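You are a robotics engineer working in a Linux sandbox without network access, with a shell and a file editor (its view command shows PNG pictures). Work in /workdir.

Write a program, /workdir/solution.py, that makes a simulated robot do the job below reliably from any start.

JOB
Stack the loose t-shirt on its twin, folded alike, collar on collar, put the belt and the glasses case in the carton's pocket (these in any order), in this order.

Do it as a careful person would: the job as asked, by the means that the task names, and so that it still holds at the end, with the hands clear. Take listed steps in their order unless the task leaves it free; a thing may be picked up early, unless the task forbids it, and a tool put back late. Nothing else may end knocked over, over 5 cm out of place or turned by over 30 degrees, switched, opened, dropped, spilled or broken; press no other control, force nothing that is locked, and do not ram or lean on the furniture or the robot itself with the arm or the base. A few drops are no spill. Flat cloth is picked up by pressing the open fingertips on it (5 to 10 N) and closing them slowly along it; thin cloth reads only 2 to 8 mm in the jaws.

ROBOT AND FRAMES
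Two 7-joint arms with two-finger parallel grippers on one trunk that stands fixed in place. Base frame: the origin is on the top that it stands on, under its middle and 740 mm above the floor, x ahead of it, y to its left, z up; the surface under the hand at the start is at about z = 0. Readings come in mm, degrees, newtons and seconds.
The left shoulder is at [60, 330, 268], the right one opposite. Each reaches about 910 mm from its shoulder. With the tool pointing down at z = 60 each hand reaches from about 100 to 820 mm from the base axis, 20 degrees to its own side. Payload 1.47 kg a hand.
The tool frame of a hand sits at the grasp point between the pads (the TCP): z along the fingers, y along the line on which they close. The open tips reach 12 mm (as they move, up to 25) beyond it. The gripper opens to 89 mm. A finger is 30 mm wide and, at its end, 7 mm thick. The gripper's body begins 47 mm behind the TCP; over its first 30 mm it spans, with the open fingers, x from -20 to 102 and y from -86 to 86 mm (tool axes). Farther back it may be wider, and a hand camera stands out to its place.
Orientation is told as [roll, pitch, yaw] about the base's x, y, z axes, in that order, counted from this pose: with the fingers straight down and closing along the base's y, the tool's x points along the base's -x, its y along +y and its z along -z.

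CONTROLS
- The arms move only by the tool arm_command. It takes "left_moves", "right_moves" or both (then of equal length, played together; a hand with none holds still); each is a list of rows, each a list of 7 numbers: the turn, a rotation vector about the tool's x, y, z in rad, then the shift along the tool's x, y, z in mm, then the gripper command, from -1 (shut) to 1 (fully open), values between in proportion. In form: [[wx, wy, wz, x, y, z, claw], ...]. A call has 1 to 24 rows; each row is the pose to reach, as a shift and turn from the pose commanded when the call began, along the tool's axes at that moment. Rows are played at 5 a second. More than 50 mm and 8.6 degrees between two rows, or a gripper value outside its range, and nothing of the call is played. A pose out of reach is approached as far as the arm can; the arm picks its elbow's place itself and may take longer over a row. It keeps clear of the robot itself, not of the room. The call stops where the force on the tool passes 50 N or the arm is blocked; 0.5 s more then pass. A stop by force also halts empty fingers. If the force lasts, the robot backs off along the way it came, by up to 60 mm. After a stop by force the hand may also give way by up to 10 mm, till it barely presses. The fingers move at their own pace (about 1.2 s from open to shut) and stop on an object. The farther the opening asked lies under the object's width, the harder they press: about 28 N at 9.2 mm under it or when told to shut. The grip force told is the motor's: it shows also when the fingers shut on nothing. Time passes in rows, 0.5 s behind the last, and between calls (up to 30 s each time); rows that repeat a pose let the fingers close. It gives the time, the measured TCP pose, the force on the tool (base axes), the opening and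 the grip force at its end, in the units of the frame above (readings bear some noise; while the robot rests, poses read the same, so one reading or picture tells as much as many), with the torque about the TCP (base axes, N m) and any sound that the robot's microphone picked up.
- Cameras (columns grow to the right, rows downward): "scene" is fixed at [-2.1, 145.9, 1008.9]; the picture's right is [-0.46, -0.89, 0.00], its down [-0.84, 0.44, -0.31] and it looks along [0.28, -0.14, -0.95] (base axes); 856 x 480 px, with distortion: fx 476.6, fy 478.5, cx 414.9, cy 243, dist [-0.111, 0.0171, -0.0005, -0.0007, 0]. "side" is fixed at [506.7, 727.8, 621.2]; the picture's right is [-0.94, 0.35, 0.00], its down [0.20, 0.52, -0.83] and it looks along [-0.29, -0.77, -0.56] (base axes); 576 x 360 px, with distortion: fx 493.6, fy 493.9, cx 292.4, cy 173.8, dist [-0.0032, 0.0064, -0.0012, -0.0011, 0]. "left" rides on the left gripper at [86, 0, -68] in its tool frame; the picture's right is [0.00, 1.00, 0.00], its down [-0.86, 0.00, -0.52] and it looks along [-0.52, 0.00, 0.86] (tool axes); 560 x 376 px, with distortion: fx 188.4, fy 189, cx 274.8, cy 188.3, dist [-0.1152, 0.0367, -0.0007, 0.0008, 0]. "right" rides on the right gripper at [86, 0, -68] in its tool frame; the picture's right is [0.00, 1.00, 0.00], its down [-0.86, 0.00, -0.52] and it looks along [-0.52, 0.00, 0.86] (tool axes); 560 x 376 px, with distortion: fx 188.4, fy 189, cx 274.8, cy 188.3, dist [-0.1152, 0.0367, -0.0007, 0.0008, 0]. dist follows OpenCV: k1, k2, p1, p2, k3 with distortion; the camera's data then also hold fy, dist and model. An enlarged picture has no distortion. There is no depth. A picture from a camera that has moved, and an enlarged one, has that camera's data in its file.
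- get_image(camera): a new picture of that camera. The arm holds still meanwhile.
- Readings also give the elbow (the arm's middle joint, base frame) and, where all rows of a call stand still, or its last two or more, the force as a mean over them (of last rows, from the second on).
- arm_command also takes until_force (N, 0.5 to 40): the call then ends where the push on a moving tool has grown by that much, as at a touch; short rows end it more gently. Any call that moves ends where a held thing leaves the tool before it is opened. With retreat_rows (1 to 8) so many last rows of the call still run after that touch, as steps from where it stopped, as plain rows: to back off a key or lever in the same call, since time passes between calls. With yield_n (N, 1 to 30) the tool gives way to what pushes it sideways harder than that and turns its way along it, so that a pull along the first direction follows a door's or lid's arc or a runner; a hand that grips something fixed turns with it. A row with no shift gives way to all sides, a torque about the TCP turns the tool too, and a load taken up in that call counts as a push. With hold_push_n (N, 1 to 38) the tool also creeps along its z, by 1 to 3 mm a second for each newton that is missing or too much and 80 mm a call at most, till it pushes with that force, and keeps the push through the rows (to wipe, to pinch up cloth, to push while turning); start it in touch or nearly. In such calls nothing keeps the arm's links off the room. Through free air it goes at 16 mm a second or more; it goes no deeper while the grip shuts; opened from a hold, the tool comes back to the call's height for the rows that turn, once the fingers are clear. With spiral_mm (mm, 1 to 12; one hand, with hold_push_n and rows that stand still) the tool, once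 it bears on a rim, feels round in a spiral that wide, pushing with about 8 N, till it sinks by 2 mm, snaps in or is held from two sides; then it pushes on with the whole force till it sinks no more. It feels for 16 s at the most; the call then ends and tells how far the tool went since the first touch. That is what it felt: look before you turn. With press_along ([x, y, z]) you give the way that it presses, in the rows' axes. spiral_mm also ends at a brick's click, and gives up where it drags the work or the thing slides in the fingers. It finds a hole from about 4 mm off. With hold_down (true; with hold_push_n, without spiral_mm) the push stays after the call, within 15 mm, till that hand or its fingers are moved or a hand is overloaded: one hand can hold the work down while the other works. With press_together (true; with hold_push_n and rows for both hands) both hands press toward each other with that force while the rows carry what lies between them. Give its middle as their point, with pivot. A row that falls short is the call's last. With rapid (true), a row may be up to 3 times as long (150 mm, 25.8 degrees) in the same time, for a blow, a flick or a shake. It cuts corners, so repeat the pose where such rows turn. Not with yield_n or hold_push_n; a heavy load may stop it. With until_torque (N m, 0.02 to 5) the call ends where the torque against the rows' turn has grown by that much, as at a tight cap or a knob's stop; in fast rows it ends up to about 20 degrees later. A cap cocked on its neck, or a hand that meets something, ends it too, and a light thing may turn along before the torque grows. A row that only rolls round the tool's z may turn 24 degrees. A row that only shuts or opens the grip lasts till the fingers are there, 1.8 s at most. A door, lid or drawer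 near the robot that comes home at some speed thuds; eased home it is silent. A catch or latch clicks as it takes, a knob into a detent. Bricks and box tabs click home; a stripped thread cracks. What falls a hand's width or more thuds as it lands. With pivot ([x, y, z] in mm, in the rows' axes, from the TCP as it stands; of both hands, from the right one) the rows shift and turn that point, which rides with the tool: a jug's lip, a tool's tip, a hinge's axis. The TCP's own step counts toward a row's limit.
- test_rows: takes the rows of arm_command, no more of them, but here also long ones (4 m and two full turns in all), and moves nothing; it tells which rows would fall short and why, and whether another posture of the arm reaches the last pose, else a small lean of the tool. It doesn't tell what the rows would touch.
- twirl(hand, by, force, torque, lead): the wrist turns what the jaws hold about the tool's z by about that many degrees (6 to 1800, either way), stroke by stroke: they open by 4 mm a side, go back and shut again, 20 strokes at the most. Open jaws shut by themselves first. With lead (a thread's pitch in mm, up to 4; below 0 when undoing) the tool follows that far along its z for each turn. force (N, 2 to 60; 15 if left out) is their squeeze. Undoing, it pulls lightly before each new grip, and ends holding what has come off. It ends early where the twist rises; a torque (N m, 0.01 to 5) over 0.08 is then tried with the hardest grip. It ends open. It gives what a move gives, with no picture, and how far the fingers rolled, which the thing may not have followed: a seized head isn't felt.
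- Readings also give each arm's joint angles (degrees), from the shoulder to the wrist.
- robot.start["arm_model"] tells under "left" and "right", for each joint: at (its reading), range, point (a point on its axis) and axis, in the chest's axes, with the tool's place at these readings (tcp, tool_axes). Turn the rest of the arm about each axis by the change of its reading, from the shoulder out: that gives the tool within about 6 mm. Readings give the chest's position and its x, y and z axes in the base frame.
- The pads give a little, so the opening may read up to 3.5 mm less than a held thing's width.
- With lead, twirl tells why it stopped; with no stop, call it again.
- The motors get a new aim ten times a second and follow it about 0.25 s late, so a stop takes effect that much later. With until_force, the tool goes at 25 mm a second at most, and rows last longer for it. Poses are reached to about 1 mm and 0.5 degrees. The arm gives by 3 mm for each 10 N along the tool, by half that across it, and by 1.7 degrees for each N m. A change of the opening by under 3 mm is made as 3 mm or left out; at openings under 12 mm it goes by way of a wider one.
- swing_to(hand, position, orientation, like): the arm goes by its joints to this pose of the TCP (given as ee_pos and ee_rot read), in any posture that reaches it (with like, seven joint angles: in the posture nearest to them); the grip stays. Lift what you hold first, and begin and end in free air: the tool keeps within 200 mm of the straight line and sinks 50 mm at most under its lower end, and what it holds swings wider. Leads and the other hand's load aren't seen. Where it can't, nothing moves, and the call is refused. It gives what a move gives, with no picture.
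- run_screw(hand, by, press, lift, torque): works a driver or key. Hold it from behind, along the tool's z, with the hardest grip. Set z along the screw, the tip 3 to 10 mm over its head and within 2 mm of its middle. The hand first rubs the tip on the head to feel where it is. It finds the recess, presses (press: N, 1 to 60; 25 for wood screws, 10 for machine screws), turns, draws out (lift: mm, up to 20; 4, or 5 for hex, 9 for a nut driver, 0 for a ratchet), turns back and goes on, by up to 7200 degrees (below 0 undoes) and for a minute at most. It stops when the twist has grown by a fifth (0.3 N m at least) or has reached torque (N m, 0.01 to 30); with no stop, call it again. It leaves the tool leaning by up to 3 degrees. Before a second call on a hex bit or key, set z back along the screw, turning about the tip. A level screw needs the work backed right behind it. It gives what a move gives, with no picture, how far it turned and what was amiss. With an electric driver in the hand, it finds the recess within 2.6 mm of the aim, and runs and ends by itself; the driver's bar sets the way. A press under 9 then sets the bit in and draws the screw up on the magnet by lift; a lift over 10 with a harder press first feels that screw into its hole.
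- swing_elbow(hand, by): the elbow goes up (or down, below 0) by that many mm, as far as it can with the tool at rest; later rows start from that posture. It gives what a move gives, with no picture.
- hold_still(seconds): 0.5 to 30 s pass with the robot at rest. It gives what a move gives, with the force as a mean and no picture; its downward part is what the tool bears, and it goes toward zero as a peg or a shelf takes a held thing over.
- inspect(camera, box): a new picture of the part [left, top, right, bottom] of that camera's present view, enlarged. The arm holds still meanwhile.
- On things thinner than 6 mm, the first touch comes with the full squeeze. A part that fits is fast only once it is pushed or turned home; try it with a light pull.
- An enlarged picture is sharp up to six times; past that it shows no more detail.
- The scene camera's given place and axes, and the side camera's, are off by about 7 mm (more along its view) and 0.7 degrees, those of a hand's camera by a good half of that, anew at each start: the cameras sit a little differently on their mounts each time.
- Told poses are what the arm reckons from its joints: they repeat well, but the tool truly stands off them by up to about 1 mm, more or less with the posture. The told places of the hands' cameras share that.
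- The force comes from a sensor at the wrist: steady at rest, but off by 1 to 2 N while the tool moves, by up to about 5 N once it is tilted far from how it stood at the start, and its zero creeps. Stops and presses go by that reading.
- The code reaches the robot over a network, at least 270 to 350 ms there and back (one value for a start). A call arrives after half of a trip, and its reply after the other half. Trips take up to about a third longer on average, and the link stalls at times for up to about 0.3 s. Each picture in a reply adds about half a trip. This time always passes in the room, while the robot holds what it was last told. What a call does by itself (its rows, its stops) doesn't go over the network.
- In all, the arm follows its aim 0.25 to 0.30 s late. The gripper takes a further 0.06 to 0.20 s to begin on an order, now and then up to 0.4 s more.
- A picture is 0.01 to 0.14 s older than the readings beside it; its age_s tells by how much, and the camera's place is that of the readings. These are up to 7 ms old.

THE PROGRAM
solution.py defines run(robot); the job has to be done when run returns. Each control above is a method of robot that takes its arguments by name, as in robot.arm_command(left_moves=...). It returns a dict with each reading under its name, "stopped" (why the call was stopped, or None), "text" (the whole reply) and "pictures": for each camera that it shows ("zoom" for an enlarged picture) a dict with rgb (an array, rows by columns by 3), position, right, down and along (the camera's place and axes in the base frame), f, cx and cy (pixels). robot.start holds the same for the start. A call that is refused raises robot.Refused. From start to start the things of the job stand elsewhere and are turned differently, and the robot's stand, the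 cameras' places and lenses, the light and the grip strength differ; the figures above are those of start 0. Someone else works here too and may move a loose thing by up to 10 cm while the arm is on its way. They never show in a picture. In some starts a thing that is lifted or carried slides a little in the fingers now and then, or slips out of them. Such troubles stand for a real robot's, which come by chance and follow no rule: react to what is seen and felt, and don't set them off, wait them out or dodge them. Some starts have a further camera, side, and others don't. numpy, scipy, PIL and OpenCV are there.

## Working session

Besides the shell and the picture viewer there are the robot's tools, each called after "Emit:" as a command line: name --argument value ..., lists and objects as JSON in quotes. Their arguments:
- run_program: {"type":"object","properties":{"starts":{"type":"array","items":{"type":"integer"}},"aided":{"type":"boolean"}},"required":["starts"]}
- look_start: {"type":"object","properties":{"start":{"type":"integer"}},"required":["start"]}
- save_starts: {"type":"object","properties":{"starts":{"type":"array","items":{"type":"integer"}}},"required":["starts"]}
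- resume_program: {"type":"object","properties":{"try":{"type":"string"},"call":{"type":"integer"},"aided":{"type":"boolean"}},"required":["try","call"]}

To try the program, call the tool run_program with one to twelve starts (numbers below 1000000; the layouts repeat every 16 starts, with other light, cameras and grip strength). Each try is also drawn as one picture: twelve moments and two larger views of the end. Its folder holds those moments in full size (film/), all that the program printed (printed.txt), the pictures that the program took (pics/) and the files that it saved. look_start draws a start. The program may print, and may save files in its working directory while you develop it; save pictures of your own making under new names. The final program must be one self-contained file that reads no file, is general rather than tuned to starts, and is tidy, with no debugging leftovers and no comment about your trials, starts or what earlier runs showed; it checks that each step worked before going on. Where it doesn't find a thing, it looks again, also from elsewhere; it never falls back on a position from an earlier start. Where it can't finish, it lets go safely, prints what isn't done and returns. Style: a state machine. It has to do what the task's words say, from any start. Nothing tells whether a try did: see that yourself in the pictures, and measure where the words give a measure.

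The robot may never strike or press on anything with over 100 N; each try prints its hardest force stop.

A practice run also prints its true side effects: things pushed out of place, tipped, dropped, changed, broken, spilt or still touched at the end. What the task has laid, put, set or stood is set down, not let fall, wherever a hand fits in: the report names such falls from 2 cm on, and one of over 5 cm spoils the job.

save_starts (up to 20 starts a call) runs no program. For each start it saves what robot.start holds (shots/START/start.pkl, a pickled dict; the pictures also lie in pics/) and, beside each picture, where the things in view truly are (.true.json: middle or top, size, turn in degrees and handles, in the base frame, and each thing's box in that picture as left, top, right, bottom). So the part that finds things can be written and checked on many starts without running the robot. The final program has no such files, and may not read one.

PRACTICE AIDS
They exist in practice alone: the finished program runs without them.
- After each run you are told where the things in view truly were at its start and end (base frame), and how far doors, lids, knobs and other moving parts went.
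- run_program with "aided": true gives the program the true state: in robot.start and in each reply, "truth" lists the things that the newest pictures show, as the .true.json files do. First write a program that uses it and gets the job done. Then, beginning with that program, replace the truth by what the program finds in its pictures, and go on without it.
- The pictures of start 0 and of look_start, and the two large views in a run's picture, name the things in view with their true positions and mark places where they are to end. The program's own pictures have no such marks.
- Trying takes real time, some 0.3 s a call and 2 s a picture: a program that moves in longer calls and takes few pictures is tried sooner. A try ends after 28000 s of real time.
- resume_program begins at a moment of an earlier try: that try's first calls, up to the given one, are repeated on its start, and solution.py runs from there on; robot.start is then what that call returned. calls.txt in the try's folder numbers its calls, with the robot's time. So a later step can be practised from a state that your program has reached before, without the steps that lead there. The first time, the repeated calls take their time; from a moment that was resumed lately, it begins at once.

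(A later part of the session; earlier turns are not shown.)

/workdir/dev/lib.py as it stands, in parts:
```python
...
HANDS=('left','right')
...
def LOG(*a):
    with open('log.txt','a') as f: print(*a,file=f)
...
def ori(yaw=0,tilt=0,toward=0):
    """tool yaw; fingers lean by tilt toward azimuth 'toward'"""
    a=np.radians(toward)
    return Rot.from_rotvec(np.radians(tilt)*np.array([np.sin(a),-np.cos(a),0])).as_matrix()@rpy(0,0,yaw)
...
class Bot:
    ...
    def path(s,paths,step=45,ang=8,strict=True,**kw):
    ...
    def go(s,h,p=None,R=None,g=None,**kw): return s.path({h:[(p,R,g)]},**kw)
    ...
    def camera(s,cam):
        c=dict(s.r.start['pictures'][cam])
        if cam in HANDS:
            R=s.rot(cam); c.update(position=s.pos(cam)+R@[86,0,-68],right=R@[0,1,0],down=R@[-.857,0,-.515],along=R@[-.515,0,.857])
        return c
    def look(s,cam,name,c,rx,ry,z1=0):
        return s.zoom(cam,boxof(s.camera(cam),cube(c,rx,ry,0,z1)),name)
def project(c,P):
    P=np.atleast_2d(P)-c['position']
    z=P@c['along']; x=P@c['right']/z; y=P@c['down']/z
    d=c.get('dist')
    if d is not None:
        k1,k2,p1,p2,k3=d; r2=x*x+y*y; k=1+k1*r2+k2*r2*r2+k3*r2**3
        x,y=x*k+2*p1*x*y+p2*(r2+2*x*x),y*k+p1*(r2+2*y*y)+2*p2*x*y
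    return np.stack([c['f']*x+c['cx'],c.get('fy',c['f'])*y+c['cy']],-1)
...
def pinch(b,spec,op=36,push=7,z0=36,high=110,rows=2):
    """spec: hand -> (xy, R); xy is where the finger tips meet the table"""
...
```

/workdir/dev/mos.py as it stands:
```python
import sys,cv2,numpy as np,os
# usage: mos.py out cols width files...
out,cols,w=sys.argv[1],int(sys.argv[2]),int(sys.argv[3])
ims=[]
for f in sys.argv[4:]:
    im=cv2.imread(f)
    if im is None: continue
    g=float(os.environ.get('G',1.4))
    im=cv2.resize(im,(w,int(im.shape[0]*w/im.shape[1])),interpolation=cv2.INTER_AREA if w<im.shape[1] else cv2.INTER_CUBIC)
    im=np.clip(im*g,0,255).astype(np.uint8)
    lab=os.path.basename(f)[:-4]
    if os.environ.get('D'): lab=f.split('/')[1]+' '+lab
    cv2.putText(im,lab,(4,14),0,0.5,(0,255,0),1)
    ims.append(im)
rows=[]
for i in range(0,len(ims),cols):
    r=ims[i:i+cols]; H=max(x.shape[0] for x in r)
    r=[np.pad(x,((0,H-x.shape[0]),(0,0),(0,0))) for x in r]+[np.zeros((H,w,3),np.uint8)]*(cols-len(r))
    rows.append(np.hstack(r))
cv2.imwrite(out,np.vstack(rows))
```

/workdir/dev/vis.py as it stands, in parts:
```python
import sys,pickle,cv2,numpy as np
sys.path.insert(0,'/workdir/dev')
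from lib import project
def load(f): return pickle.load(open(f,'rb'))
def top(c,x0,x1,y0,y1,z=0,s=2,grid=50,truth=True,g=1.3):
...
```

Emit:
run_program --starts '[0,16,32,48,64,80,96,112]' --aided true

```text
start 0: the program crashed; ended at 68 s after 27 calls; force stops 0; side effects: ret tee is still touched; picture: runs/006_start0/film.png
truly, at the start (base frame, mm): yellow t-shirt middle [536.0, -81.0, 30.0], its own corners (two of the hem, then the upper outer ends) [[505.0, -103.0, 7.0], [533.0, -100.0, 1.0], [609.0, -153.0, 1.0], [488.0, 11.0, 1.0]], the middle of its top edge [573.0, -47.0, 1.0], 21% lying open; belt middle [129.0, 42.0, 13.0], turned -114.0 degrees; carton's pocket top [446.0, 108.0, 4.0], turned -88.0 degrees; glasses case middle [225.0, 121.0, 18.0], turned 17.0 degrees; returns carton middle [441.0, 227.0, 23.0], turned -88.0 degrees; folded yellow t-shirt middle [437.0, 269.0, 14.0], turned -88.0 degrees; scrap tray middle [378.0, 517.0, 20.0], turned -90.0 degrees
truly, at the end (base frame, mm): yellow t-shirt middle [343.0, -211.0, 12.0], its own corners (two of the hem, then the upper outer ends) [[579.0, -106.0, 19.0], [519.0, -401.0, 9.0], [267.0, -357.0, 9.0], [290.0, 32.0, 13.0]], the middle of its top edge [250.0, -179.0, 42.0], 80% lying open; belt middle [129.0, 42.0, 13.0], turned -114.0 degrees; carton's pocket top [446.0, 108.0, 4.0], turned -88.0 degrees; glasses case middle [225.0, 121.0, 18.0], turned 17.0 degrees; little bottle middle [324.0, -497.0, 39.0], turned -45.0 degrees; gift box middle [338.0, -565.0, 17.0], turned 0.0 degrees; nail brush middle [324.0, -565.0, 35.0], turned -96.0 degrees; soap middle [390.0, -525.0, 28.0], turned -82.0 degrees; little bottle middle [456.0, -501.0, 39.0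], turned -120.0 degrees; returns carton middle [441.0, 227.0, 23.0], turned -88.0 degrees; soap middle [390.0, -605.0, 28.0], turned -96.0 degrees; little bottle middle [456.0, -565.0, 39.0], turned -95.0 degrees; folded yellow t-shirt middle [437.0, 269.0, 14.0], turned -88.0 degrees; little bottle middle [456.0, -629.0, 39.0], turned -70.0 degrees
Traceback (most recent call last):
  File "solution.py", line 180, in run
    mv(-110,150); mv(-200,60)
                  ~~^^^^^^^^^
  File "solution.py", line 177, in <lambda>
    mv=lambda dx,z: b.path({'left':[([*(pl+w*dx),z],None)],'right':[([*(pr+w*dx),z],None)]})
                    ~~~~~~^^^^^^^^^^^^^^^^^^^^^^^^^^^^^^^^^^^^^^^^^^^^^^^^^^^^^^^^^^^^^^^^^^
  File "solution.py", line 71, in path
    if strict: raise Short()
               ^^^^^^^^^^^^^
<run_path>.Short

start 16: the program crashed; ended at 67 s after 26 calls; force stops 0; side effects: ret tee is still touched; picture: runs/006_start16/film.png
truly, at the start (base frame, mm): yellow t-shirt middle [536.0, -81.0, 30.0], its own corners (two of the hem, then the upper outer ends) [[505.0, -103.0, 7.0], [533.0, -100.0, 1.0], [609.0, -153.0, 1.0], [488.0, 11.0, 1.0]], the middle of its top edge [573.0, -47.0, 1.0], 21% lying open; belt middle [129.0, 42.0, 13.0], turned -114.0 degrees; carton's pocket top [446.0, 108.0, 4.0], turned -88.0 degrees; glasses case middle [225.0, 121.0, 18.0], turned 17.0 degrees; folded yellow t-shirt middle [437.0, 269.0, 14.0], turned -88.0 degrees; returns carton middle [441.0, 227.0, 23.0], turned -88.0 degrees; scrap tray middle [378.0, 517.0, 20.0], turned -90.0 degrees; blue roller middle [398.0, 654.0, 40.0], turned -90.0 degrees
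truly, at the end (base frame, mm): yellow t-shirt middle [357.0, -223.0, 10.0], its own corners (two of the hem, then the upper outer ends) [[586.0, -119.0, 17.0], [514.0, -417.0, 10.0], [275.0, -341.0, 16.0], [364.0, -10.0, 2.0]], the middle of its top edge [313.0, -251.0, 10.0], 71% lying open; belt middle [129.0, 42.0, 13.0], turned -114.0 degrees; carton's pocket top [446.0, 108.0, 4.0], turned -88.0 degrees; glasses case middle [225.0, 121.0, 18.0], turned 17.0 degrees; little bottle middle [324.0, -497.0, 39.0], turned -45.0 degrees; gift box middle [338.0, -565.0, 17.0], turned 0.0 degrees; soap middle [390.0, -525.0, 28.0], turned -82.0 degrees; nail brush middle [324.0, -565.0, 35.0], turned -96.0 degrees; little bottle middle [456.0, -501.0, 39.0], turned -120.0 degrees; returns carton middle [441.0, 227.0, 23.0], turned -88.0 degrees; soap middle [390.0, -605.0, 28.0], turned -96.0 degrees; little bottle middle [456.0, -565.0, 39.0], turned -95.0 degrees; folded yellow t-shirt middle [437.0, 269.0, 14.0], turned -88.0 degrees; little bottle middle [456.0, -629.0, 39.0], turned -70.0 degrees
Traceback (most recent call last):
  File "solution.py", line 180, in run
    mv(-110,150); mv(-200,60)
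                  ~~^^^^^^^^^
  File "solution.py", line 177, in <lambda>
    mv=lambda dx,z: b.path({'left':[([*(pl+w*dx),z],None)],'right':[([*(pr+w*dx),z],None)]})
                    ~~~~~~^^^^^^^^^^^^^^^^^^^^^^^^^^^^^^^^^^^^^^^^^^^^^^^^^^^^^^^^^^^^^^^^^^
  File "solution.py", line 71, in path
    if strict: raise Short()
               ^^^^^^^^^^^^^
<run_path>.Short

start 32: the program crashed; ended at 70 s after 27 calls; force stops 0; side effects: ret tee is still touched; picture: runs/006_start32/film.png
truly, at the start (base frame, mm): yellow t-shirt middle [536.0, -81.0, 30.0], its own corners (two of the hem, then the upper outer ends) [[505.0, -103.0, 7.0], [533.0, -100.0, 1.0], [609.0, -153.0, 1.0], [488.0, 11.0, 1.0]], the middle of its top edge [573.0, -47.0, 1.0], 21% lying open; belt middle [129.0, 42.0, 13.0], turned -114.0 degrees; carton's pocket top [446.0, 108.0, 4.0], turned -88.0 degrees; glasses case middle [225.0, 121.0, 18.0], turned 17.0 degrees; returns carton middle [441.0, 227.0, 23.0], turned -88.0 degrees; folded yellow t-shirt middle [437.0, 269.0, 14.0], turned -88.0 degrees; little bottle middle [456.0, -501.0, 39.0], turned -120.0 degrees; little bottle middle [324.0, -497.0, 39.0], turned -45.0 degrees; soap middle [390.0, -525.0, 28.0], turned -82.0 degrees; little bottle middle [456.0, -565.0, 39.0], turned -95.0 degrees
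truly, at the end (base frame, mm): yellow t-shirt middle [315.0, -210.0, 11.0], its own corners (two of the hem, then the upper outer ends) [[532.0, -89.0, 20.0], [496.0, -382.0, 12.0], [265.0, -383.0, 11.0], [290.0, -82.0, 10.0]], the middle of its top edge [243.0, -179.0, 48.0], 73% lying open; belt middle [129.0, 42.0, 13.0], turned -114.0 degrees; carton's pocket top [446.0, 108.0, 4.0], turned -88.0 degrees; glasses case middle [225.0, 121.0, 18.0], turned 17.0 degrees; little bottle middle [324.0, -497.0, 39.0], turned -45.0 degrees; gift box middle [338.0, -565.0, 17.0], turned 0.0 degrees; soap middle [390.0, -525.0, 28.0], turned -82.0 degrees; nail brush middle [324.0, -565.0, 35.0], turned -96.0 degrees; little bottle middle [456.0, -501.0, 39.0], turned -120.0 degrees; soap middle [390.0, -605.0, 28.0], turned -96.0 degrees; little bottle middle [456.0, -565.0, 39.0], turned -95.0 degrees; returns carton middle [441.0, 227.0, 23.0], turned -88.0 degrees; folded yellow t-shirt middle [437.0, 269.0, 14.0], turned -88.0 degrees; little bottle middle [456.0, -629.0, 39.0], turned -70.0 degrees
Traceback (most recent call last):
  File "solution.py", line 180, in run
    mv(-110,150); mv(-200,60)
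                  ~~^^^^^^^^^
  File "solution.py", line 177, in <lambda>
    mv=lambda dx,z: b.path({'left':[([*(pl+w*dx),z],None)],'right':[([*(pr+w*dx),z],None)]})
                    ~~~~~~^^^^^^^^^^^^^^^^^^^^^^^^^^^^^^^^^^^^^^^^^^^^^^^^^^^^^^^^^^^^^^^^^^
  File "solution.py", line 71, in path
    if strict: raise Short()
               ^^^^^^^^^^^^^
<run_path>.Short

start 48: the program crashed; ended at 60 s after 26 calls; force stops 0; side effects: ret tee is still touched; picture: runs/006_start48/film.png
truly, at the start (base frame, mm): yellow t-shirt middle [536.0, -81.0, 30.0], its own corners (two of the hem, then the upper outer ends) [[505.0, -103.0, 7.0], [533.0, -100.0, 1.0], [609.0, -153.0, 1.0], [488.0, 11.0, 1.0]], the middle of its top edge [573.0, -47.0, 1.0], 21% lying open; belt middle [129.0, 42.0, 13.0], turned -114.0 degrees; carton's pocket top [446.0, 108.0, 4.0], turned -88.0 degrees; glasses case middle [225.0, 121.0, 18.0], turned 17.0 degrees; returns carton middle [441.0, 227.0, 23.0], turned -88.0 degrees; folded yellow t-shirt middle [437.0, 269.0, 14.0], turned -88.0 degrees; little bottle middle [324.0, -497.0, 39.0], turned -45.0 degrees
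truly, at the end (base frame, mm): yellow t-shirt middle [232.0, -185.0, 21.0], its own corners (two of the hem, then the upper outer ends) [[393.0, -64.0, 2.0], [355.0, -342.0, 2.0], [277.0, -307.0, 1.0], [239.0, 5.0, 17.0]], the middle of its top edge [247.0, -171.0, 38.0], 47% lying open; belt middle [129.0, 42.0, 13.0], turned -114.0 degrees; carton's pocket top [446.0, 108.0, 4.0], turned -88.0 degrees; glasses case middle [225.0, 121.0, 18.0], turned 17.0 degrees; little bottle middle [324.0, -497.0, 39.0], turned -45.0 degrees; gift box middle [338.0, -565.0, 17.0], turned 0.0 degrees; soap middle [390.0, -525.0, 28.0], turned -82.0 degrees; nail brush middle [324.0, -565.0, 35.0], turned -96.0 degrees; little bottle middle [456.0, -501.0, 39.0], turned -120.0 degrees; returns carton middle [441.0, 227.0, 23.0], turned -88.0 degrees; soap middle [390.0, -605.0, 28.0], turned -96.0 degrees; little bottle middle [456.0, -565.0, 39.0], turned -95.0 degrees; folded yellow t-shirt middle [437.0, 269.0, 14.0], turned -88.0 degrees; little bottle middle [456.0, -629.0, 39.0], turned -70.0 degrees
Traceback (most recent call last):
  File "solution.py", line 180, in run
    mv(-110,150); mv(-200,60)
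                  ~~^^^^^^^^^
  File "solution.py", line 177, in <lambda>
    mv=lambda dx,z: b.path({'left':[([*(pl+w*dx),z],None)],'right':[([*(pr+w*dx),z],None)]})
                    ~~~~~~^^^^^^^^^^^^^^^^^^^^^^^^^^^^^^^^^^^^^^^^^^^^^^^^^^^^^^^^^^^^^^^^^^
  File "solution.py", line 71, in path
    if strict: raise Short()
               ^^^^^^^^^^^^^
<run_path>.Short

start 64: the program ran to its end; ended at 74 s after 28 calls; force stops 0; side effects: none; picture: runs/006_start64/film.png
truly, at the start (base frame, mm): yellow t-shirt middle [536.0, -81.0, 30.0], its own corners (two of the hem, then the upper outer ends) [[505.0, -103.0, 7.0], [533.0, -100.0, 1.0], [609.0, -153.0, 1.0], [488.0, 12.0, 1.0]], the middle of its top edge [573.0, -47.0, 1.0], 21% lying open; belt middle [129.0, 42.0, 13.0], turned -114.0 degrees; carton's pocket top [445.0, 108.0, 4.0], turned -88.0 degrees; glasses case middle [225.0, 121.0, 18.0], turned 17.0 degrees; folded yellow t-shirt middle [437.0, 269.0, 14.0], turned -88.0 degrees; returns carton middle [441.0, 227.0, 23.0], turned -88.0 degrees; scrap tray middle [378.0, 517.0, 20.0], turned -90.0 degrees
truly, at the end (base frame, mm): yellow t-shirt middle [443.0, -209.0, 5.0], its own corners (two of the hem, then the upper outer ends) [[664.0, -51.0, 10.0], [659.0, -348.0, 3.0], [359.0, -390.0, 1.0], [351.0, -53.0, 7.0]], the middle of its top edge [245.0, -207.0, 2.0], 92% lying open; belt middle [129.0, 42.0, 13.0], turned -114.0 degrees; carton's pocket top [445.0, 108.0, 4.0], turned -88.0 degrees; glasses case middle [225.0, 121.0, 18.0], turned 17.0 degrees; returns carton middle [441.0, 227.0, 23.0], turned -88.0 degrees; folded yellow t-shirt middle [437.0, 269.0, 14.0], turned -88.0 degrees

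start 80: the program ran to its end; ended at 75 s after 28 calls; force stops 0; side effects: none; picture: runs/006_start80/film.png
truly, at the start (base frame, mm): yellow t-shirt middle [536.0, -81.0, 30.0], its own corners (two of the hem, then the upper outer ends) [[505.0, -103.0, 7.0], [533.0, -100.0, 1.0], [609.0, -153.0, 1.0], [488.0, 11.0, 1.0]], the middle of its top edge [573.0, -47.0, 1.0], 21% lying open; belt middle [129.0, 42.0, 13.0], turned -114.0 degrees; carton's pocket top [446.0, 108.0, 4.0], turned -88.0 degrees; glasses case middle [225.0, 121.0, 18.0], turned 17.0 degrees; folded yellow t-shirt middle [437.0, 269.0, 14.0], turned -88.0 degrees; returns carton middle [441.0, 227.0, 23.0], turned -88.0 degrees; scrap tray middle [378.0, 517.0, 20.0], turned -90.0 degrees
truly, at the end (base frame, mm): yellow t-shirt middle [434.0, -203.0, 4.0], its own corners (two of the hem, then the upper outer ends) [[209.0, -41.0, 5.0], [216.0, -344.0, 15.0], [552.0, -430.0, 3.0], [562.0, -52.0, 18.0]], the middle of its top edge [632.0, -194.0, 2.0], 93% lying open; belt middle [129.0, 42.0, 13.0], turned -114.0 degrees; carton's pocket top [446.0, 108.0, 4.0], turned -88.0 degrees; glasses case middle [225.0, 121.0, 18.0], turned 17.0 degrees; returns carton middle [441.0, 227.0, 23.0], turned -88.0 degrees; folded yellow t-shirt middle [437.0, 269.0, 14.0], turned -88.0 degrees

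start 96: the program crashed; ended at 67 s after 24 calls; force stops 0; side effects: ret tee is still touched; picture: runs/006_start96/film.png
truly, at the start (base frame, mm): yellow t-shirt middle [536.0, -81.0, 30.0], its own corners (two of the hem, then the upper outer ends) [[505.0, -103.0, 7.0], [533.0, -100.0, 1.0], [609.0, -153.0, 1.0], [488.0, 12.0, 1.0]], the middle of its top edge [573.0, -47.0, 1.0], 21% lying open; belt middle [129.0, 42.0, 13.0], turned -114.0 degrees; carton's pocket top [445.0, 108.0, 4.0], turned -88.0 degrees; glasses case middle [225.0, 121.0, 18.0], turned 17.0 degrees; returns carton middle [441.0, 227.0, 23.0], turned -88.0 degrees; folded yellow t-shirt middle [437.0, 269.0, 14.0], turned -88.0 degrees
truly, at the end (base frame, mm): yellow t-shirt middle [370.0, -219.0, 10.0], its own corners (two of the hem, then the upper outer ends) [[599.0, -108.0, 9.0], [534.0, -407.0, 7.0], [263.0, -352.0, 3.0], [353.0, 10.0, 13.0]], the middle of its top edge [321.0, -225.0, 39.0], 74% lying open; belt middle [129.0, 42.0, 13.0], turned -114.0 degrees; carton's pocket top [445.0, 108.0, 4.0], turned -88.0 degrees; glasses case middle [225.0, 121.0, 18.0], turned 17.0 degrees; little bottle middle [324.0, -497.0, 39.0], turned -45.0 degrees; gift box middle [338.0, -565.0, 17.0], turned 0.0 degrees; soap middle [390.0, -525.0, 28.0], turned -82.0 degrees; nail brush middle [324.0, -565.0, 35.0], turned -96.0 degrees; little bottle middle [456.0, -501.0, 39.0], turned -120.0 degrees; returns carton middle [441.0, 227.0, 23.0], turned -88.0 degrees; soap middle [390.0, -605.0, 28.0], turned -96.0 degrees; little bottle middle [456.0, -565.0, 39.0], turned -95.0 degrees; folded yellow t-shirt middle [437.0, 269.0, 14.0], turned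 -88.0 degrees; little bottle middle [456.0, -629.0, 39.0], turned -70.0 degrees
Traceback (most recent call last):
  File "solution.py", line 180, in run
    mv(-110,150); mv(-200,60)
                  ~~^^^^^^^^^
  File "solution.py", line 177, in <lambda>
    mv=lambda dx,z: b.path({'left':[([*(pl+w*dx),z],None)],'right':[([*(pr+w*dx),z],None)]})
                    ~~~~~~^^^^^^^^^^^^^^^^^^^^^^^^^^^^^^^^^^^^^^^^^^^^^^^^^^^^^^^^^^^^^^^^^^
  File "solution.py", line 71, in path
    if strict: raise Short()
               ^^^^^^^^^^^^^
<run_path>.Short

start 112: the program ran to its end; ended at 72 s after 27 calls; force stops 0; side effects: none; picture: runs/006_start112/film.png
truly, at the start (base frame, mm): yellow t-shirt middle [536.0, -81.0, 30.0], its own corners (two of the hem, then the upper outer ends) [[505.0, -103.0, 7.0], [533.0, -100.0, 1.0], [609.0, -153.0, 1.0], [488.0, 11.0, 1.0]], the middle of its top edge [573.0, -47.0, 1.0], 21% lying open; belt middle [129.0, 42.0, 13.0], turned -114.0 degrees; carton's pocket top [446.0, 108.0, 4.0], turned -88.0 degrees; glasses case middle [225.0, 121.0, 18.0], turned 17.0 degrees; folded yellow t-shirt middle [437.0, 269.0, 14.0], turned -88.0 degrees; returns carton middle [441.0, 227.0, 23.0], turned -88.0 degrees; scrap tray middle [378.0, 517.0, 20.0], turned -90.0 degrees; little bottle middle [456.0, -501.0, 39.0], turned -120.0 degrees; blue roller middle [398.0, 654.0, 40.0], turned -90.0 degrees
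truly, at the end (base frame, mm): yellow t-shirt middle [354.0, -213.0, 6.0], its own corners (two of the hem, then the upper outer ends) [[576.0, -92.0, 21.0], [544.0, -386.0, 7.0], [350.0, -336.0, 12.0], [340.0, -27.0, 9.0]], the middle of its top edge [171.0, -190.0, 4.0], 77% lying open; belt middle [129.0, 42.0, 13.0], turned -114.0 degrees; carton's pocket top [446.0, 108.0, 4.0], turned -88.0 degrees; glasses case middle [225.0, 121.0, 18.0], turned 17.0 degrees; returns carton middle [441.0, 227.0, 23.0], turned -88.0 degrees; folded yellow t-shirt middle [437.0, 269.0, 14.0], turned -88.0 degrees
```

```bash
cd /workdir; for s in 0 16 32 48 64 96 112; do echo $s $(grep ^pinch runs/006_start$s/log.txt | tail -1 | grep -o ' o[0-9.]*') $(grep SHORT runs/006_start$s/log.txt | cut -c40-200); done; python3 -c "
import sys; sys.path.insert(0,'dev')
from vis import *
ims=[top(load(f'runs/006_start{s}/c.pkl'),140,700,-490,90,3,1.0) for s in (64,80,112)]
ims2=[top(load(f'runs/006_start{s}/a.pkl'),140,700,-490,90,3,1.0) for s in (64,80,112)]
cv2.imwrite('v/a.png',np.vstack([np.hstack(ims2),np.hstack(ims)]))"; D=1 python3 dev/mos.py v/b.png 4 450 runs/006_start*/b.png
```

```text
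0 o1.5 o4.8 2088 ['right hand out of reach, approached as far as the arm can: row 3 (row 3: joint 2, 4 at its end (1 is at the shoulder); short by 32.0 mm and 0.0 degrees)',
16 o0.0 o3.0 59145 ['right hand out of reach, approached as far as the arm can: row 3 (row 3: joint 2, 4 at its end (1 is at the shoulder); short by 23.0 mm and 0.0 degrees)'
32 o2.4 o2.4 3245 ['right hand out of reach, approached as far as the arm can: row 3 (row 3: joint 2, 4 at its end (1 is at the shoulder); short by 26.0 mm and 0.0 degrees)',
48 o6.2 o7.0 581 ['right hand out of reach, approached as far as the arm can: row 3 (row 3: joint 2, 4 at its end (1 is at the shoulder); short by 19.0 mm and 0.0 degrees)',
64 o3.5 o6.7
96 o4.8 61866 ['right hand out of reach, approached as far as the arm can: row 3 (row 3: joint 2, 4 at its end (1 is at the shoulder); short by 23.0 mm and 0.0 degrees)'
112 o2.9
```

View /workdir/v/a.png

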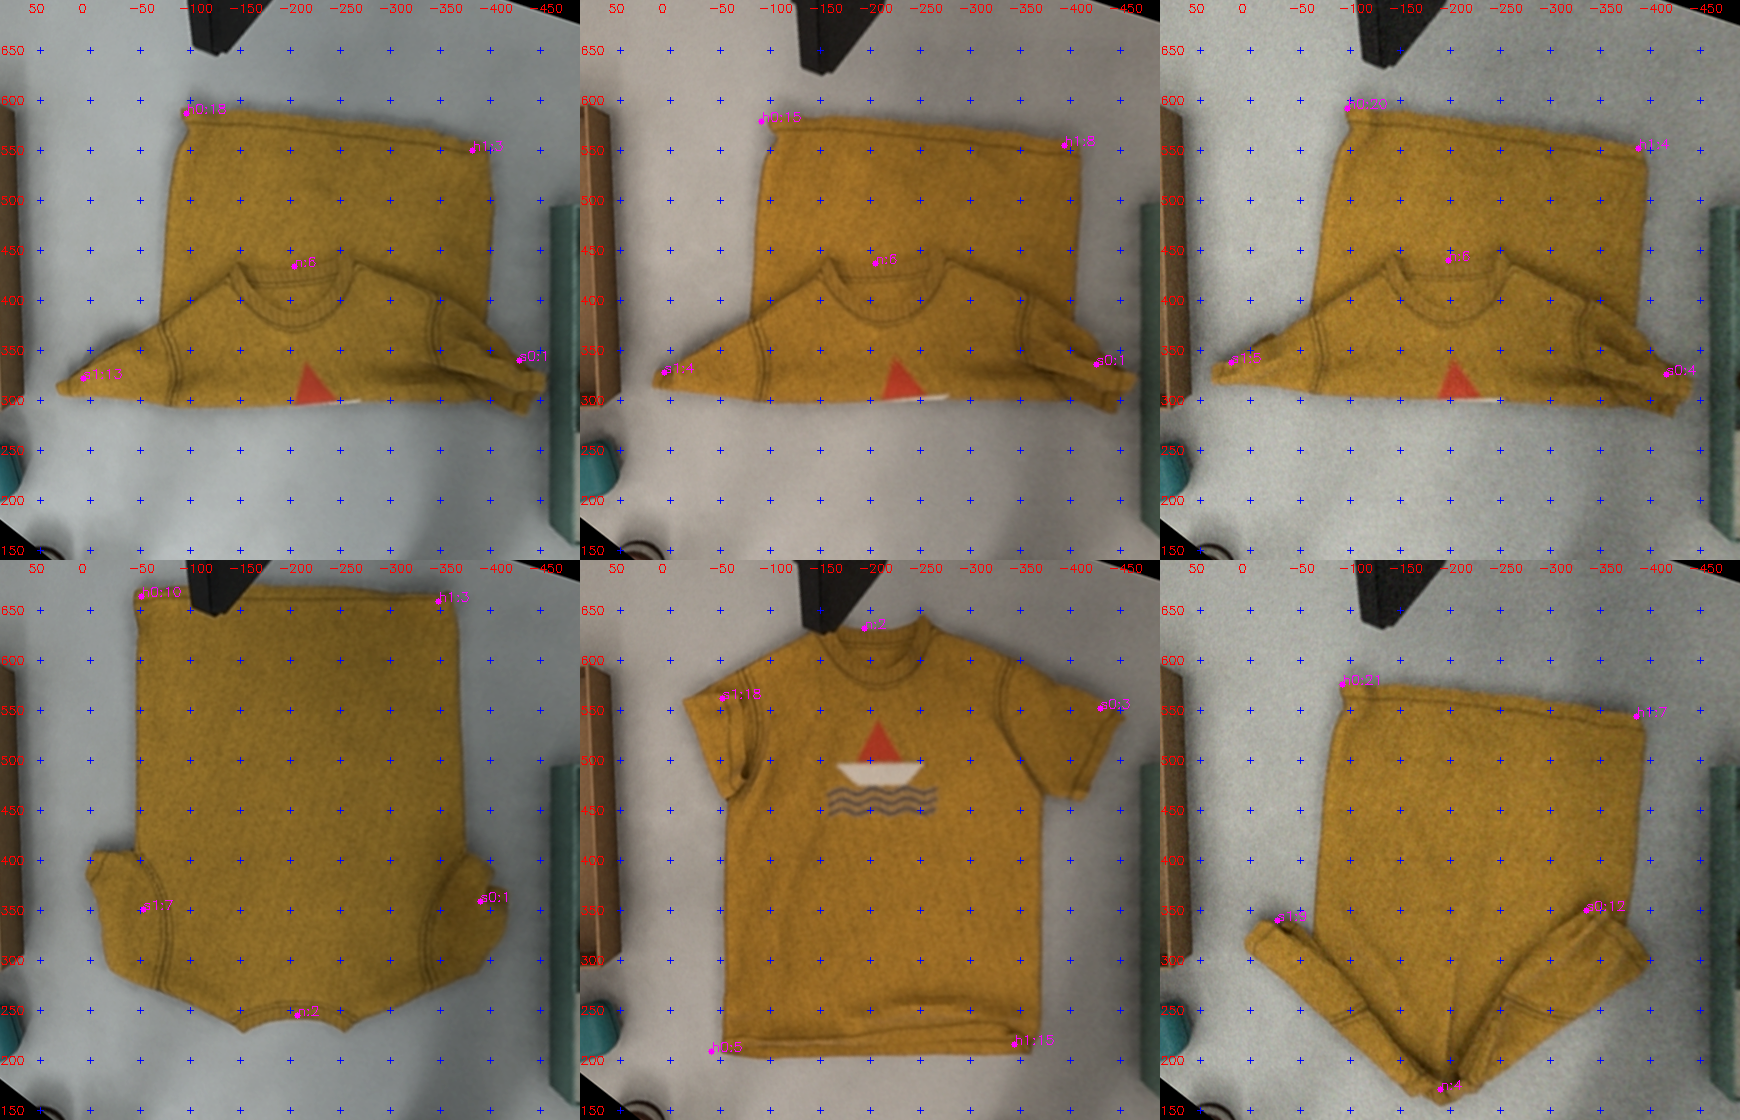

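View /workdir/v/b.png

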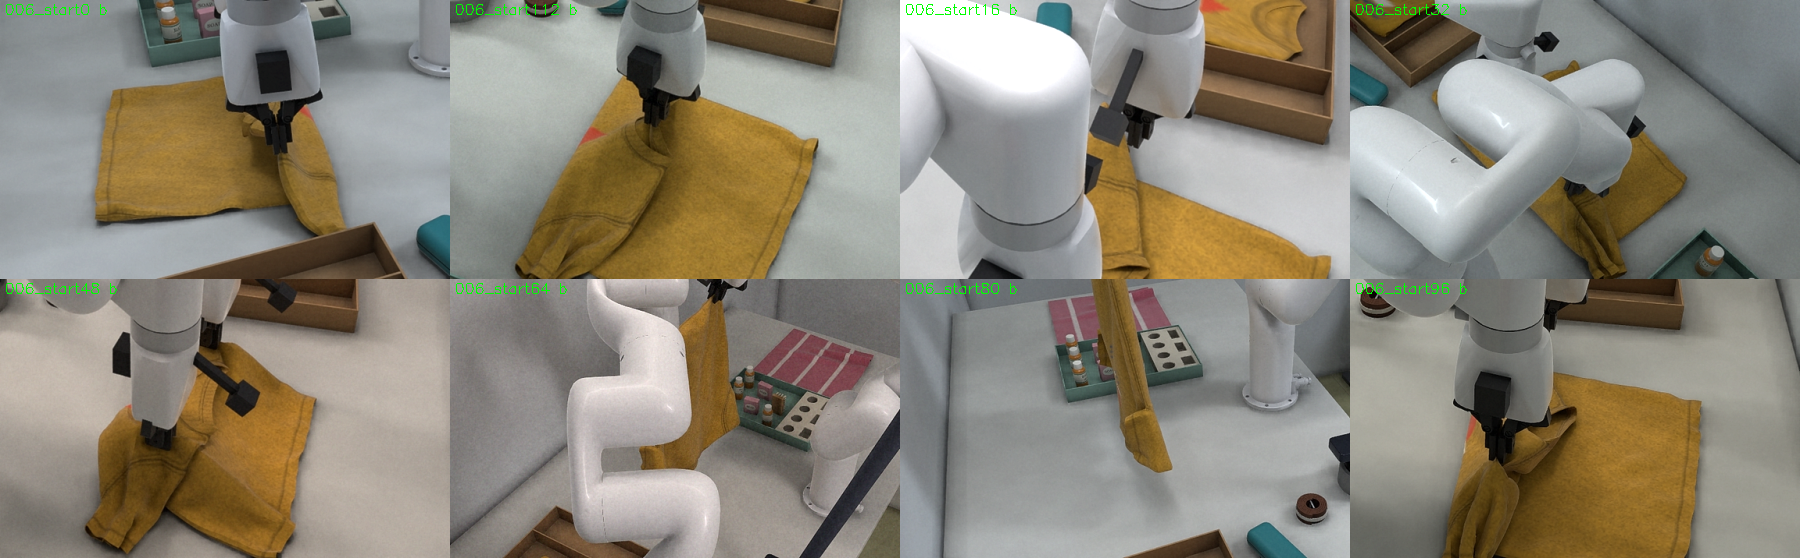

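```bash
cd /workdir
cat >> dev/lib.py <<'EOF'
class Top:
    """picture laid on the plane z; 1 mm a pixel, rows = x, columns = y"""
    def __init__(s,cam,x0,x1,y0,y1,z=3):
        s.o=np.array([x0,y0],float)
        X,Y=np.meshgrid(np.arange(x0,x1),np.arange(y0,y1),indexing='ij')
        u=project(cam,np.stack([X.ravel(),Y.ravel(),np.full(X.size,z)],-1)).astype(np.float32).reshape(*X.shape,2)
        im=cv2.remap(cam['rgb'],u[...,0],u[...,1],cv2.INTER_LINEAR).astype(np.float32)
        im=cv2.GaussianBlur(im,(0,0),1)
        sat=(im.max(-1)-im.min(-1))/(im.max(-1)+1)
        g=im[(sat<.25)&(im.min(-1)>45)]
        s.im=im/np.median(g,0)
    def yellow(s):
        r,g,b=s.im.transpose(2,0,1)
        return ((g-b)/(g+b+.02)>.33)&(r>g)&(r<2*g)
    def outline(s,near):
        m=cv2.morphologyEx(s.yellow().astype(np.uint8),cv2.MORPH_OPEN,np.ones((3,3)))
        cs=[c[:,0,::-1]+s.o for c in cv2.findContours(m,cv2.RETR_EXTERNAL,cv2.CHAIN_APPROX_NONE)[0] if cv2.contourArea(c)>4000]
        return min(cs,key=lambda c:np.linalg.norm(c.mean(0)-near))
def view(b,yc,name,x=420,z=3):
    R=ori(0,15,0)@Rot.from_euler('z',35,degrees=True).as_matrix()
    R=ori(-35,15,-35)
    cam=np.array([x,yc,480.])
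    b.path({'left':[([380,yc+330,300],ori(90),None)],'right':[(cam-R@[86,0,-68],R,89)]})
    c=b.look('right',name,[x,yc],280,280)
    return Top(c,x-300,x+300,int(yc)-300,int(yc)+290,z).outline([x,yc])
def frame(P):
    (cx,cy),(w,h),a=cv2.minAreaRect(P.astype(np.float32))
    a=(a+45)%90-45
    w=np.array([np.cos(np.radians(a)),np.sin(np.radians(a))]); u=np.array([-w[1],w[0]])
    return w,u,a
def carry(b,jobs,top,n=8,zend=32,step=25):
    """jobs: hand -> (from xy, to xy, height)"""
    paths={}
    for h,(p,q,H) in jobs.items():
        R=b.cmd[h][1]
        ts=np.linspace(0,np.pi,n+1)[1:]
        paths[h]=[(np.array([*(p+(q-p)*(1-np.cos(t))/2),H*np.sin(t)+(zend-25)*t/np.pi+3*(1-t/np.pi)])-25*R[:,2],) for t in ts]
    b.path(paths,step=step)
def release(b,hs,op=30,up=90):
    b.path({h:[(None,None,op)]*3+[(b.cmd[h][0]+[0,0,up],None)] for h in hs})
def run(robot):
    try: main(robot)
    except Exception as e:
        import traceback; LOG(traceback.format_exc()); print('EXC',repr(e))
EOF
cat > dev/e6.py <<'EOF'
def main(robot):
    b=Bot(robot); yc=-200
    P=view(b,yc,'a')
    far=P[P[:,0]>P[:,0].max()-200]
    w,u,a=frame(far)
    hem=(far@w).max()-3; uc=((far@u).max()+(far@u).min())/2
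    S=np.stack([P@u-uc,hem-P@w],-1)
    W=lambda U,V: u*(U+uc)+w*(hem-V)
    LOG('frame',a,hem,uc,S.min(0),S.max(0))
    F=88
    # right flap one hand: sleeve then hem
    k=S[np.argmax(-S[:,0]+.6*S[:,1])]; sl=(k[0]+18,k[1]-16); hm=(-157+20,20)
    LOG('right',sl)
    b.go('right',[400,yc-150,250],ori(-90))
    for U,V in(sl,hm):
        p=W(U,V); q=W(-2*F-U,V)
        pinch(b,{'right':(p,ori(a-90))})
        carry(b,{'right':(p,q,.7*abs(U+F))},0); release(b,['right'])
        if V>100: view(b,yc,'b0'); b.go('right',[500,yc-150,250],ori(-90))
    view(b,yc,'b')
    k=S[np.argmax(S[:,0]+.6*S[:,1])]; sl=(k[0]-18,k[1]-16); hm=(157-20,20)
    LOG('left',sl)
    b.path({'right':[([330,yc+60,250],ori(-90))],'left':[([600,yc+200,200],ori(90,15,-35))]})
    pinch(b,{'right':(W(*sl),ori(a-90)),'left':(W(*hm),ori(a+90,20,-35))})
    carry(b,{h:(W(U,V),W(2*F-U,V),.7*abs(U-F)) for h,(U,V) in(('right',sl),('left',hm))},0); release(b,HANDS)
    view(b,yc,'c')
EOF
cat dev/lib.py dev/e6.py > solution.py; tail -3 runs/006_start64/calls.txt
```

```text
26 69.7 s arm_command
27 73.2 s arm_command
28 73.6 s inspect
```

Emit:
resume_program --try "006_start64" --call 28 --aided true

```text
start 64: the program ran to its end; ended at 77 s after 1 calls; force stops 0; side effects: none; picture: runs/007_start64/film.png
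truly, at the start (base frame, mm): yellow t-shirt middle [536.0, -81.0, 30.0], its own corners (two of the hem, then the upper outer ends) [[505.0, -103.0, 7.0], [533.0, -100.0, 1.0], [609.0, -153.0, 1.0], [488.0, 12.0, 1.0]], the middle of its top edge [573.0, -47.0, 1.0], 21% lying open; belt middle [129.0, 42.0, 13.0], turned -114.0 degrees; carton's pocket top [445.0, 108.0, 4.0], turned -88.0 degrees; glasses case middle [225.0, 121.0, 18.0], turned 17.0 degrees; folded yellow t-shirt middle [437.0, 269.0, 14.0], turned -88.0 degrees; returns carton middle [441.0, 227.0, 23.0], turned -88.0 degrees; scrap tray middle [378.0, 517.0, 20.0], turned -90.0 degrees
truly, at the end (base frame, mm): yellow t-shirt middle [443.0, -209.0, 5.0], its own corners (two of the hem, then the upper outer ends) [[664.0, -51.0, 10.0], [659.0, -348.0, 3.0], [359.0, -390.0, 1.0], [351.0, -53.0, 7.0]], the middle of its top edge [245.0, -207.0, 2.0], 92% lying open; belt middle [129.0, 42.0, 13.0], turned -114.0 degrees; carton's pocket top [445.0, 108.0, 4.0], turned -88.0 degrees; glasses case middle [225.0, 121.0, 18.0], turned 17.0 degrees; returns carton middle [441.0, 227.0, 23.0], turned -88.0 degrees; folded yellow t-shirt middle [437.0, 269.0, 14.0], turned -88.0 degrees
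EXC KeyError('right')
```

```bash
cd /workdir; python3 - <<'EOF'
s=open('dev/lib.py').read()
s=s.replace("        c=dict(s.r.start['pictures'][cam])\n","        if cam not in s.r.start['pictures']: s.r.start['pictures'][cam]=s.r.get_image(camera=cam)['pictures'][cam]\n        c=dict(s.r.start['pictures'][cam])\n")
open('dev/lib.py','w').write(s)
EOF
cat dev/lib.py dev/e6.py > solution.py
```

```text
(no output)
```

Emit:
resume_program --try "006_start64" --call 28 --aided true

```text
start 64: the program ran to its end; ended at 144 s after 27 calls; force stops 0; side effects: none; picture: runs/008_start64/film.png
truly, at the start (base frame, mm): yellow t-shirt middle [536.0, -81.0, 30.0], its own corners (two of the hem, then the upper outer ends) [[505.0, -103.0, 7.0], [533.0, -100.0, 1.0], [609.0, -153.0, 1.0], [488.0, 12.0, 1.0]], the middle of its top edge [573.0, -47.0, 1.0], 21% lying open; belt middle [129.0, 42.0, 13.0], turned -114.0 degrees; carton's pocket top [445.0, 108.0, 4.0], turned -88.0 degrees; glasses case middle [225.0, 121.0, 18.0], turned 17.0 degrees; folded yellow t-shirt middle [437.0, 269.0, 14.0], turned -88.0 degrees; returns carton middle [441.0, 227.0, 23.0], turned -88.0 degrees; scrap tray middle [378.0, 517.0, 20.0], turned -90.0 degrees
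truly, at the end (base frame, mm): yellow t-shirt middle [439.0, -199.0, 11.0], its own corners (two of the hem, then the upper outer ends) [[649.0, -139.0, 7.0], [595.0, -359.0, 10.0], [350.0, -219.0, 20.0], [396.0, -128.0, 17.0]], the middle of its top edge [251.0, -200.0, 2.0], 49% lying open; belt middle [129.0, 42.0, 13.0], turned -114.0 degrees; carton's pocket top [445.0, 108.0, 4.0], turned -88.0 degrees; glasses case middle [225.0, 121.0, 18.0], turned 17.0 degrees; returns carton middle [441.0, 227.0, 23.0], turned -88.0 degrees; folded yellow t-shirt middle [437.0, 269.0, 14.0], turned -88.0 degrees
```

```bash
cd /workdir; cat > dev/tops.py <<'EOF'
import sys; sys.path.insert(0,'/workdir/dev')
from vis import *
# tops.py out cols x0 x1 y0 y1 z scale files
a=sys.argv; cols=int(a[2]); x0,x1,y0,y1,z,s=map(float,a[3:9])
ims=[]
for f in a[9:]:
    im=top(load(f),x0,x1,y0,y1,z,s); cv2.putText(im,f.replace('runs/','')[:-4],(30,im.shape[0]-6),0,.5,(0,255,0),1); ims.append(im)
while len(ims)%cols: ims.append(ims[0]*0)
cv2.imwrite(a[1],np.vstack([np.hstack(ims[i:i+cols]) for i in range(0,len(ims),cols)]))
EOF
python3 dev/tops.py v/a.png 4 200 700 -440 30 3 .95 runs/008_start64/{a,b0,b,c}.pkl; cut -c1-150 runs/008_start64/log.txt | grep -E "^(pinch|frame|right|left|press)"
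```

```text
frame 0.0 664.0 -204.0 [-205.   -3.] [173. 424.]
right (np.float64(-180.0), np.float64(325.0))
press t=84.6 w=9 r [338.8, -384.1, 28.2] F[-0.1, 0.0, 4.9] o36.8 j[-6, -8, -6, 167, -3, 21, -98] 
pinch t=91.4 w=37 r [339.6, -384.7, 28.7] F[0.3, -0.4, 7.2] o6.4 j[-5, -8, -6, 167, -3, 21, -99] 
press t=108.3 w=6 r [643.5, -342.3, 24.8] F[-1.8, 0.2, 6.3] o36.0 j[2, 37, -4, 100, 3, 43, -93] 
pinch t=111.2 w=4 r [642.4, -342.8, 24.4] F[-3.9, 0.4, 7.1] o0.0 j[2, 37, -4, 101, 3, 43, -93] 
left (np.float64(155.0), np.float64(245.0))
press t=127.4 w=10 r [417.7, -49.8, 26.7] F[-1.2, -0.5, 7.6] o36.0 j[18, 19, 19, 132, -12, 31, -43] l [637.5, -64.0, 30.4] F[-0.9, -0.1, 4.5] o36.8 j[
pinch t=134.3 w=41 r [419.6, -49.6, 26.9] F[1.3, -0.9, 7.6] o2.9 j[18, 19, 19, 131, -13, 31, -42] l [638.9, -66.0, 26.4] F[-2.8, 0.7, 6.3] o0.0 j[36, 
```

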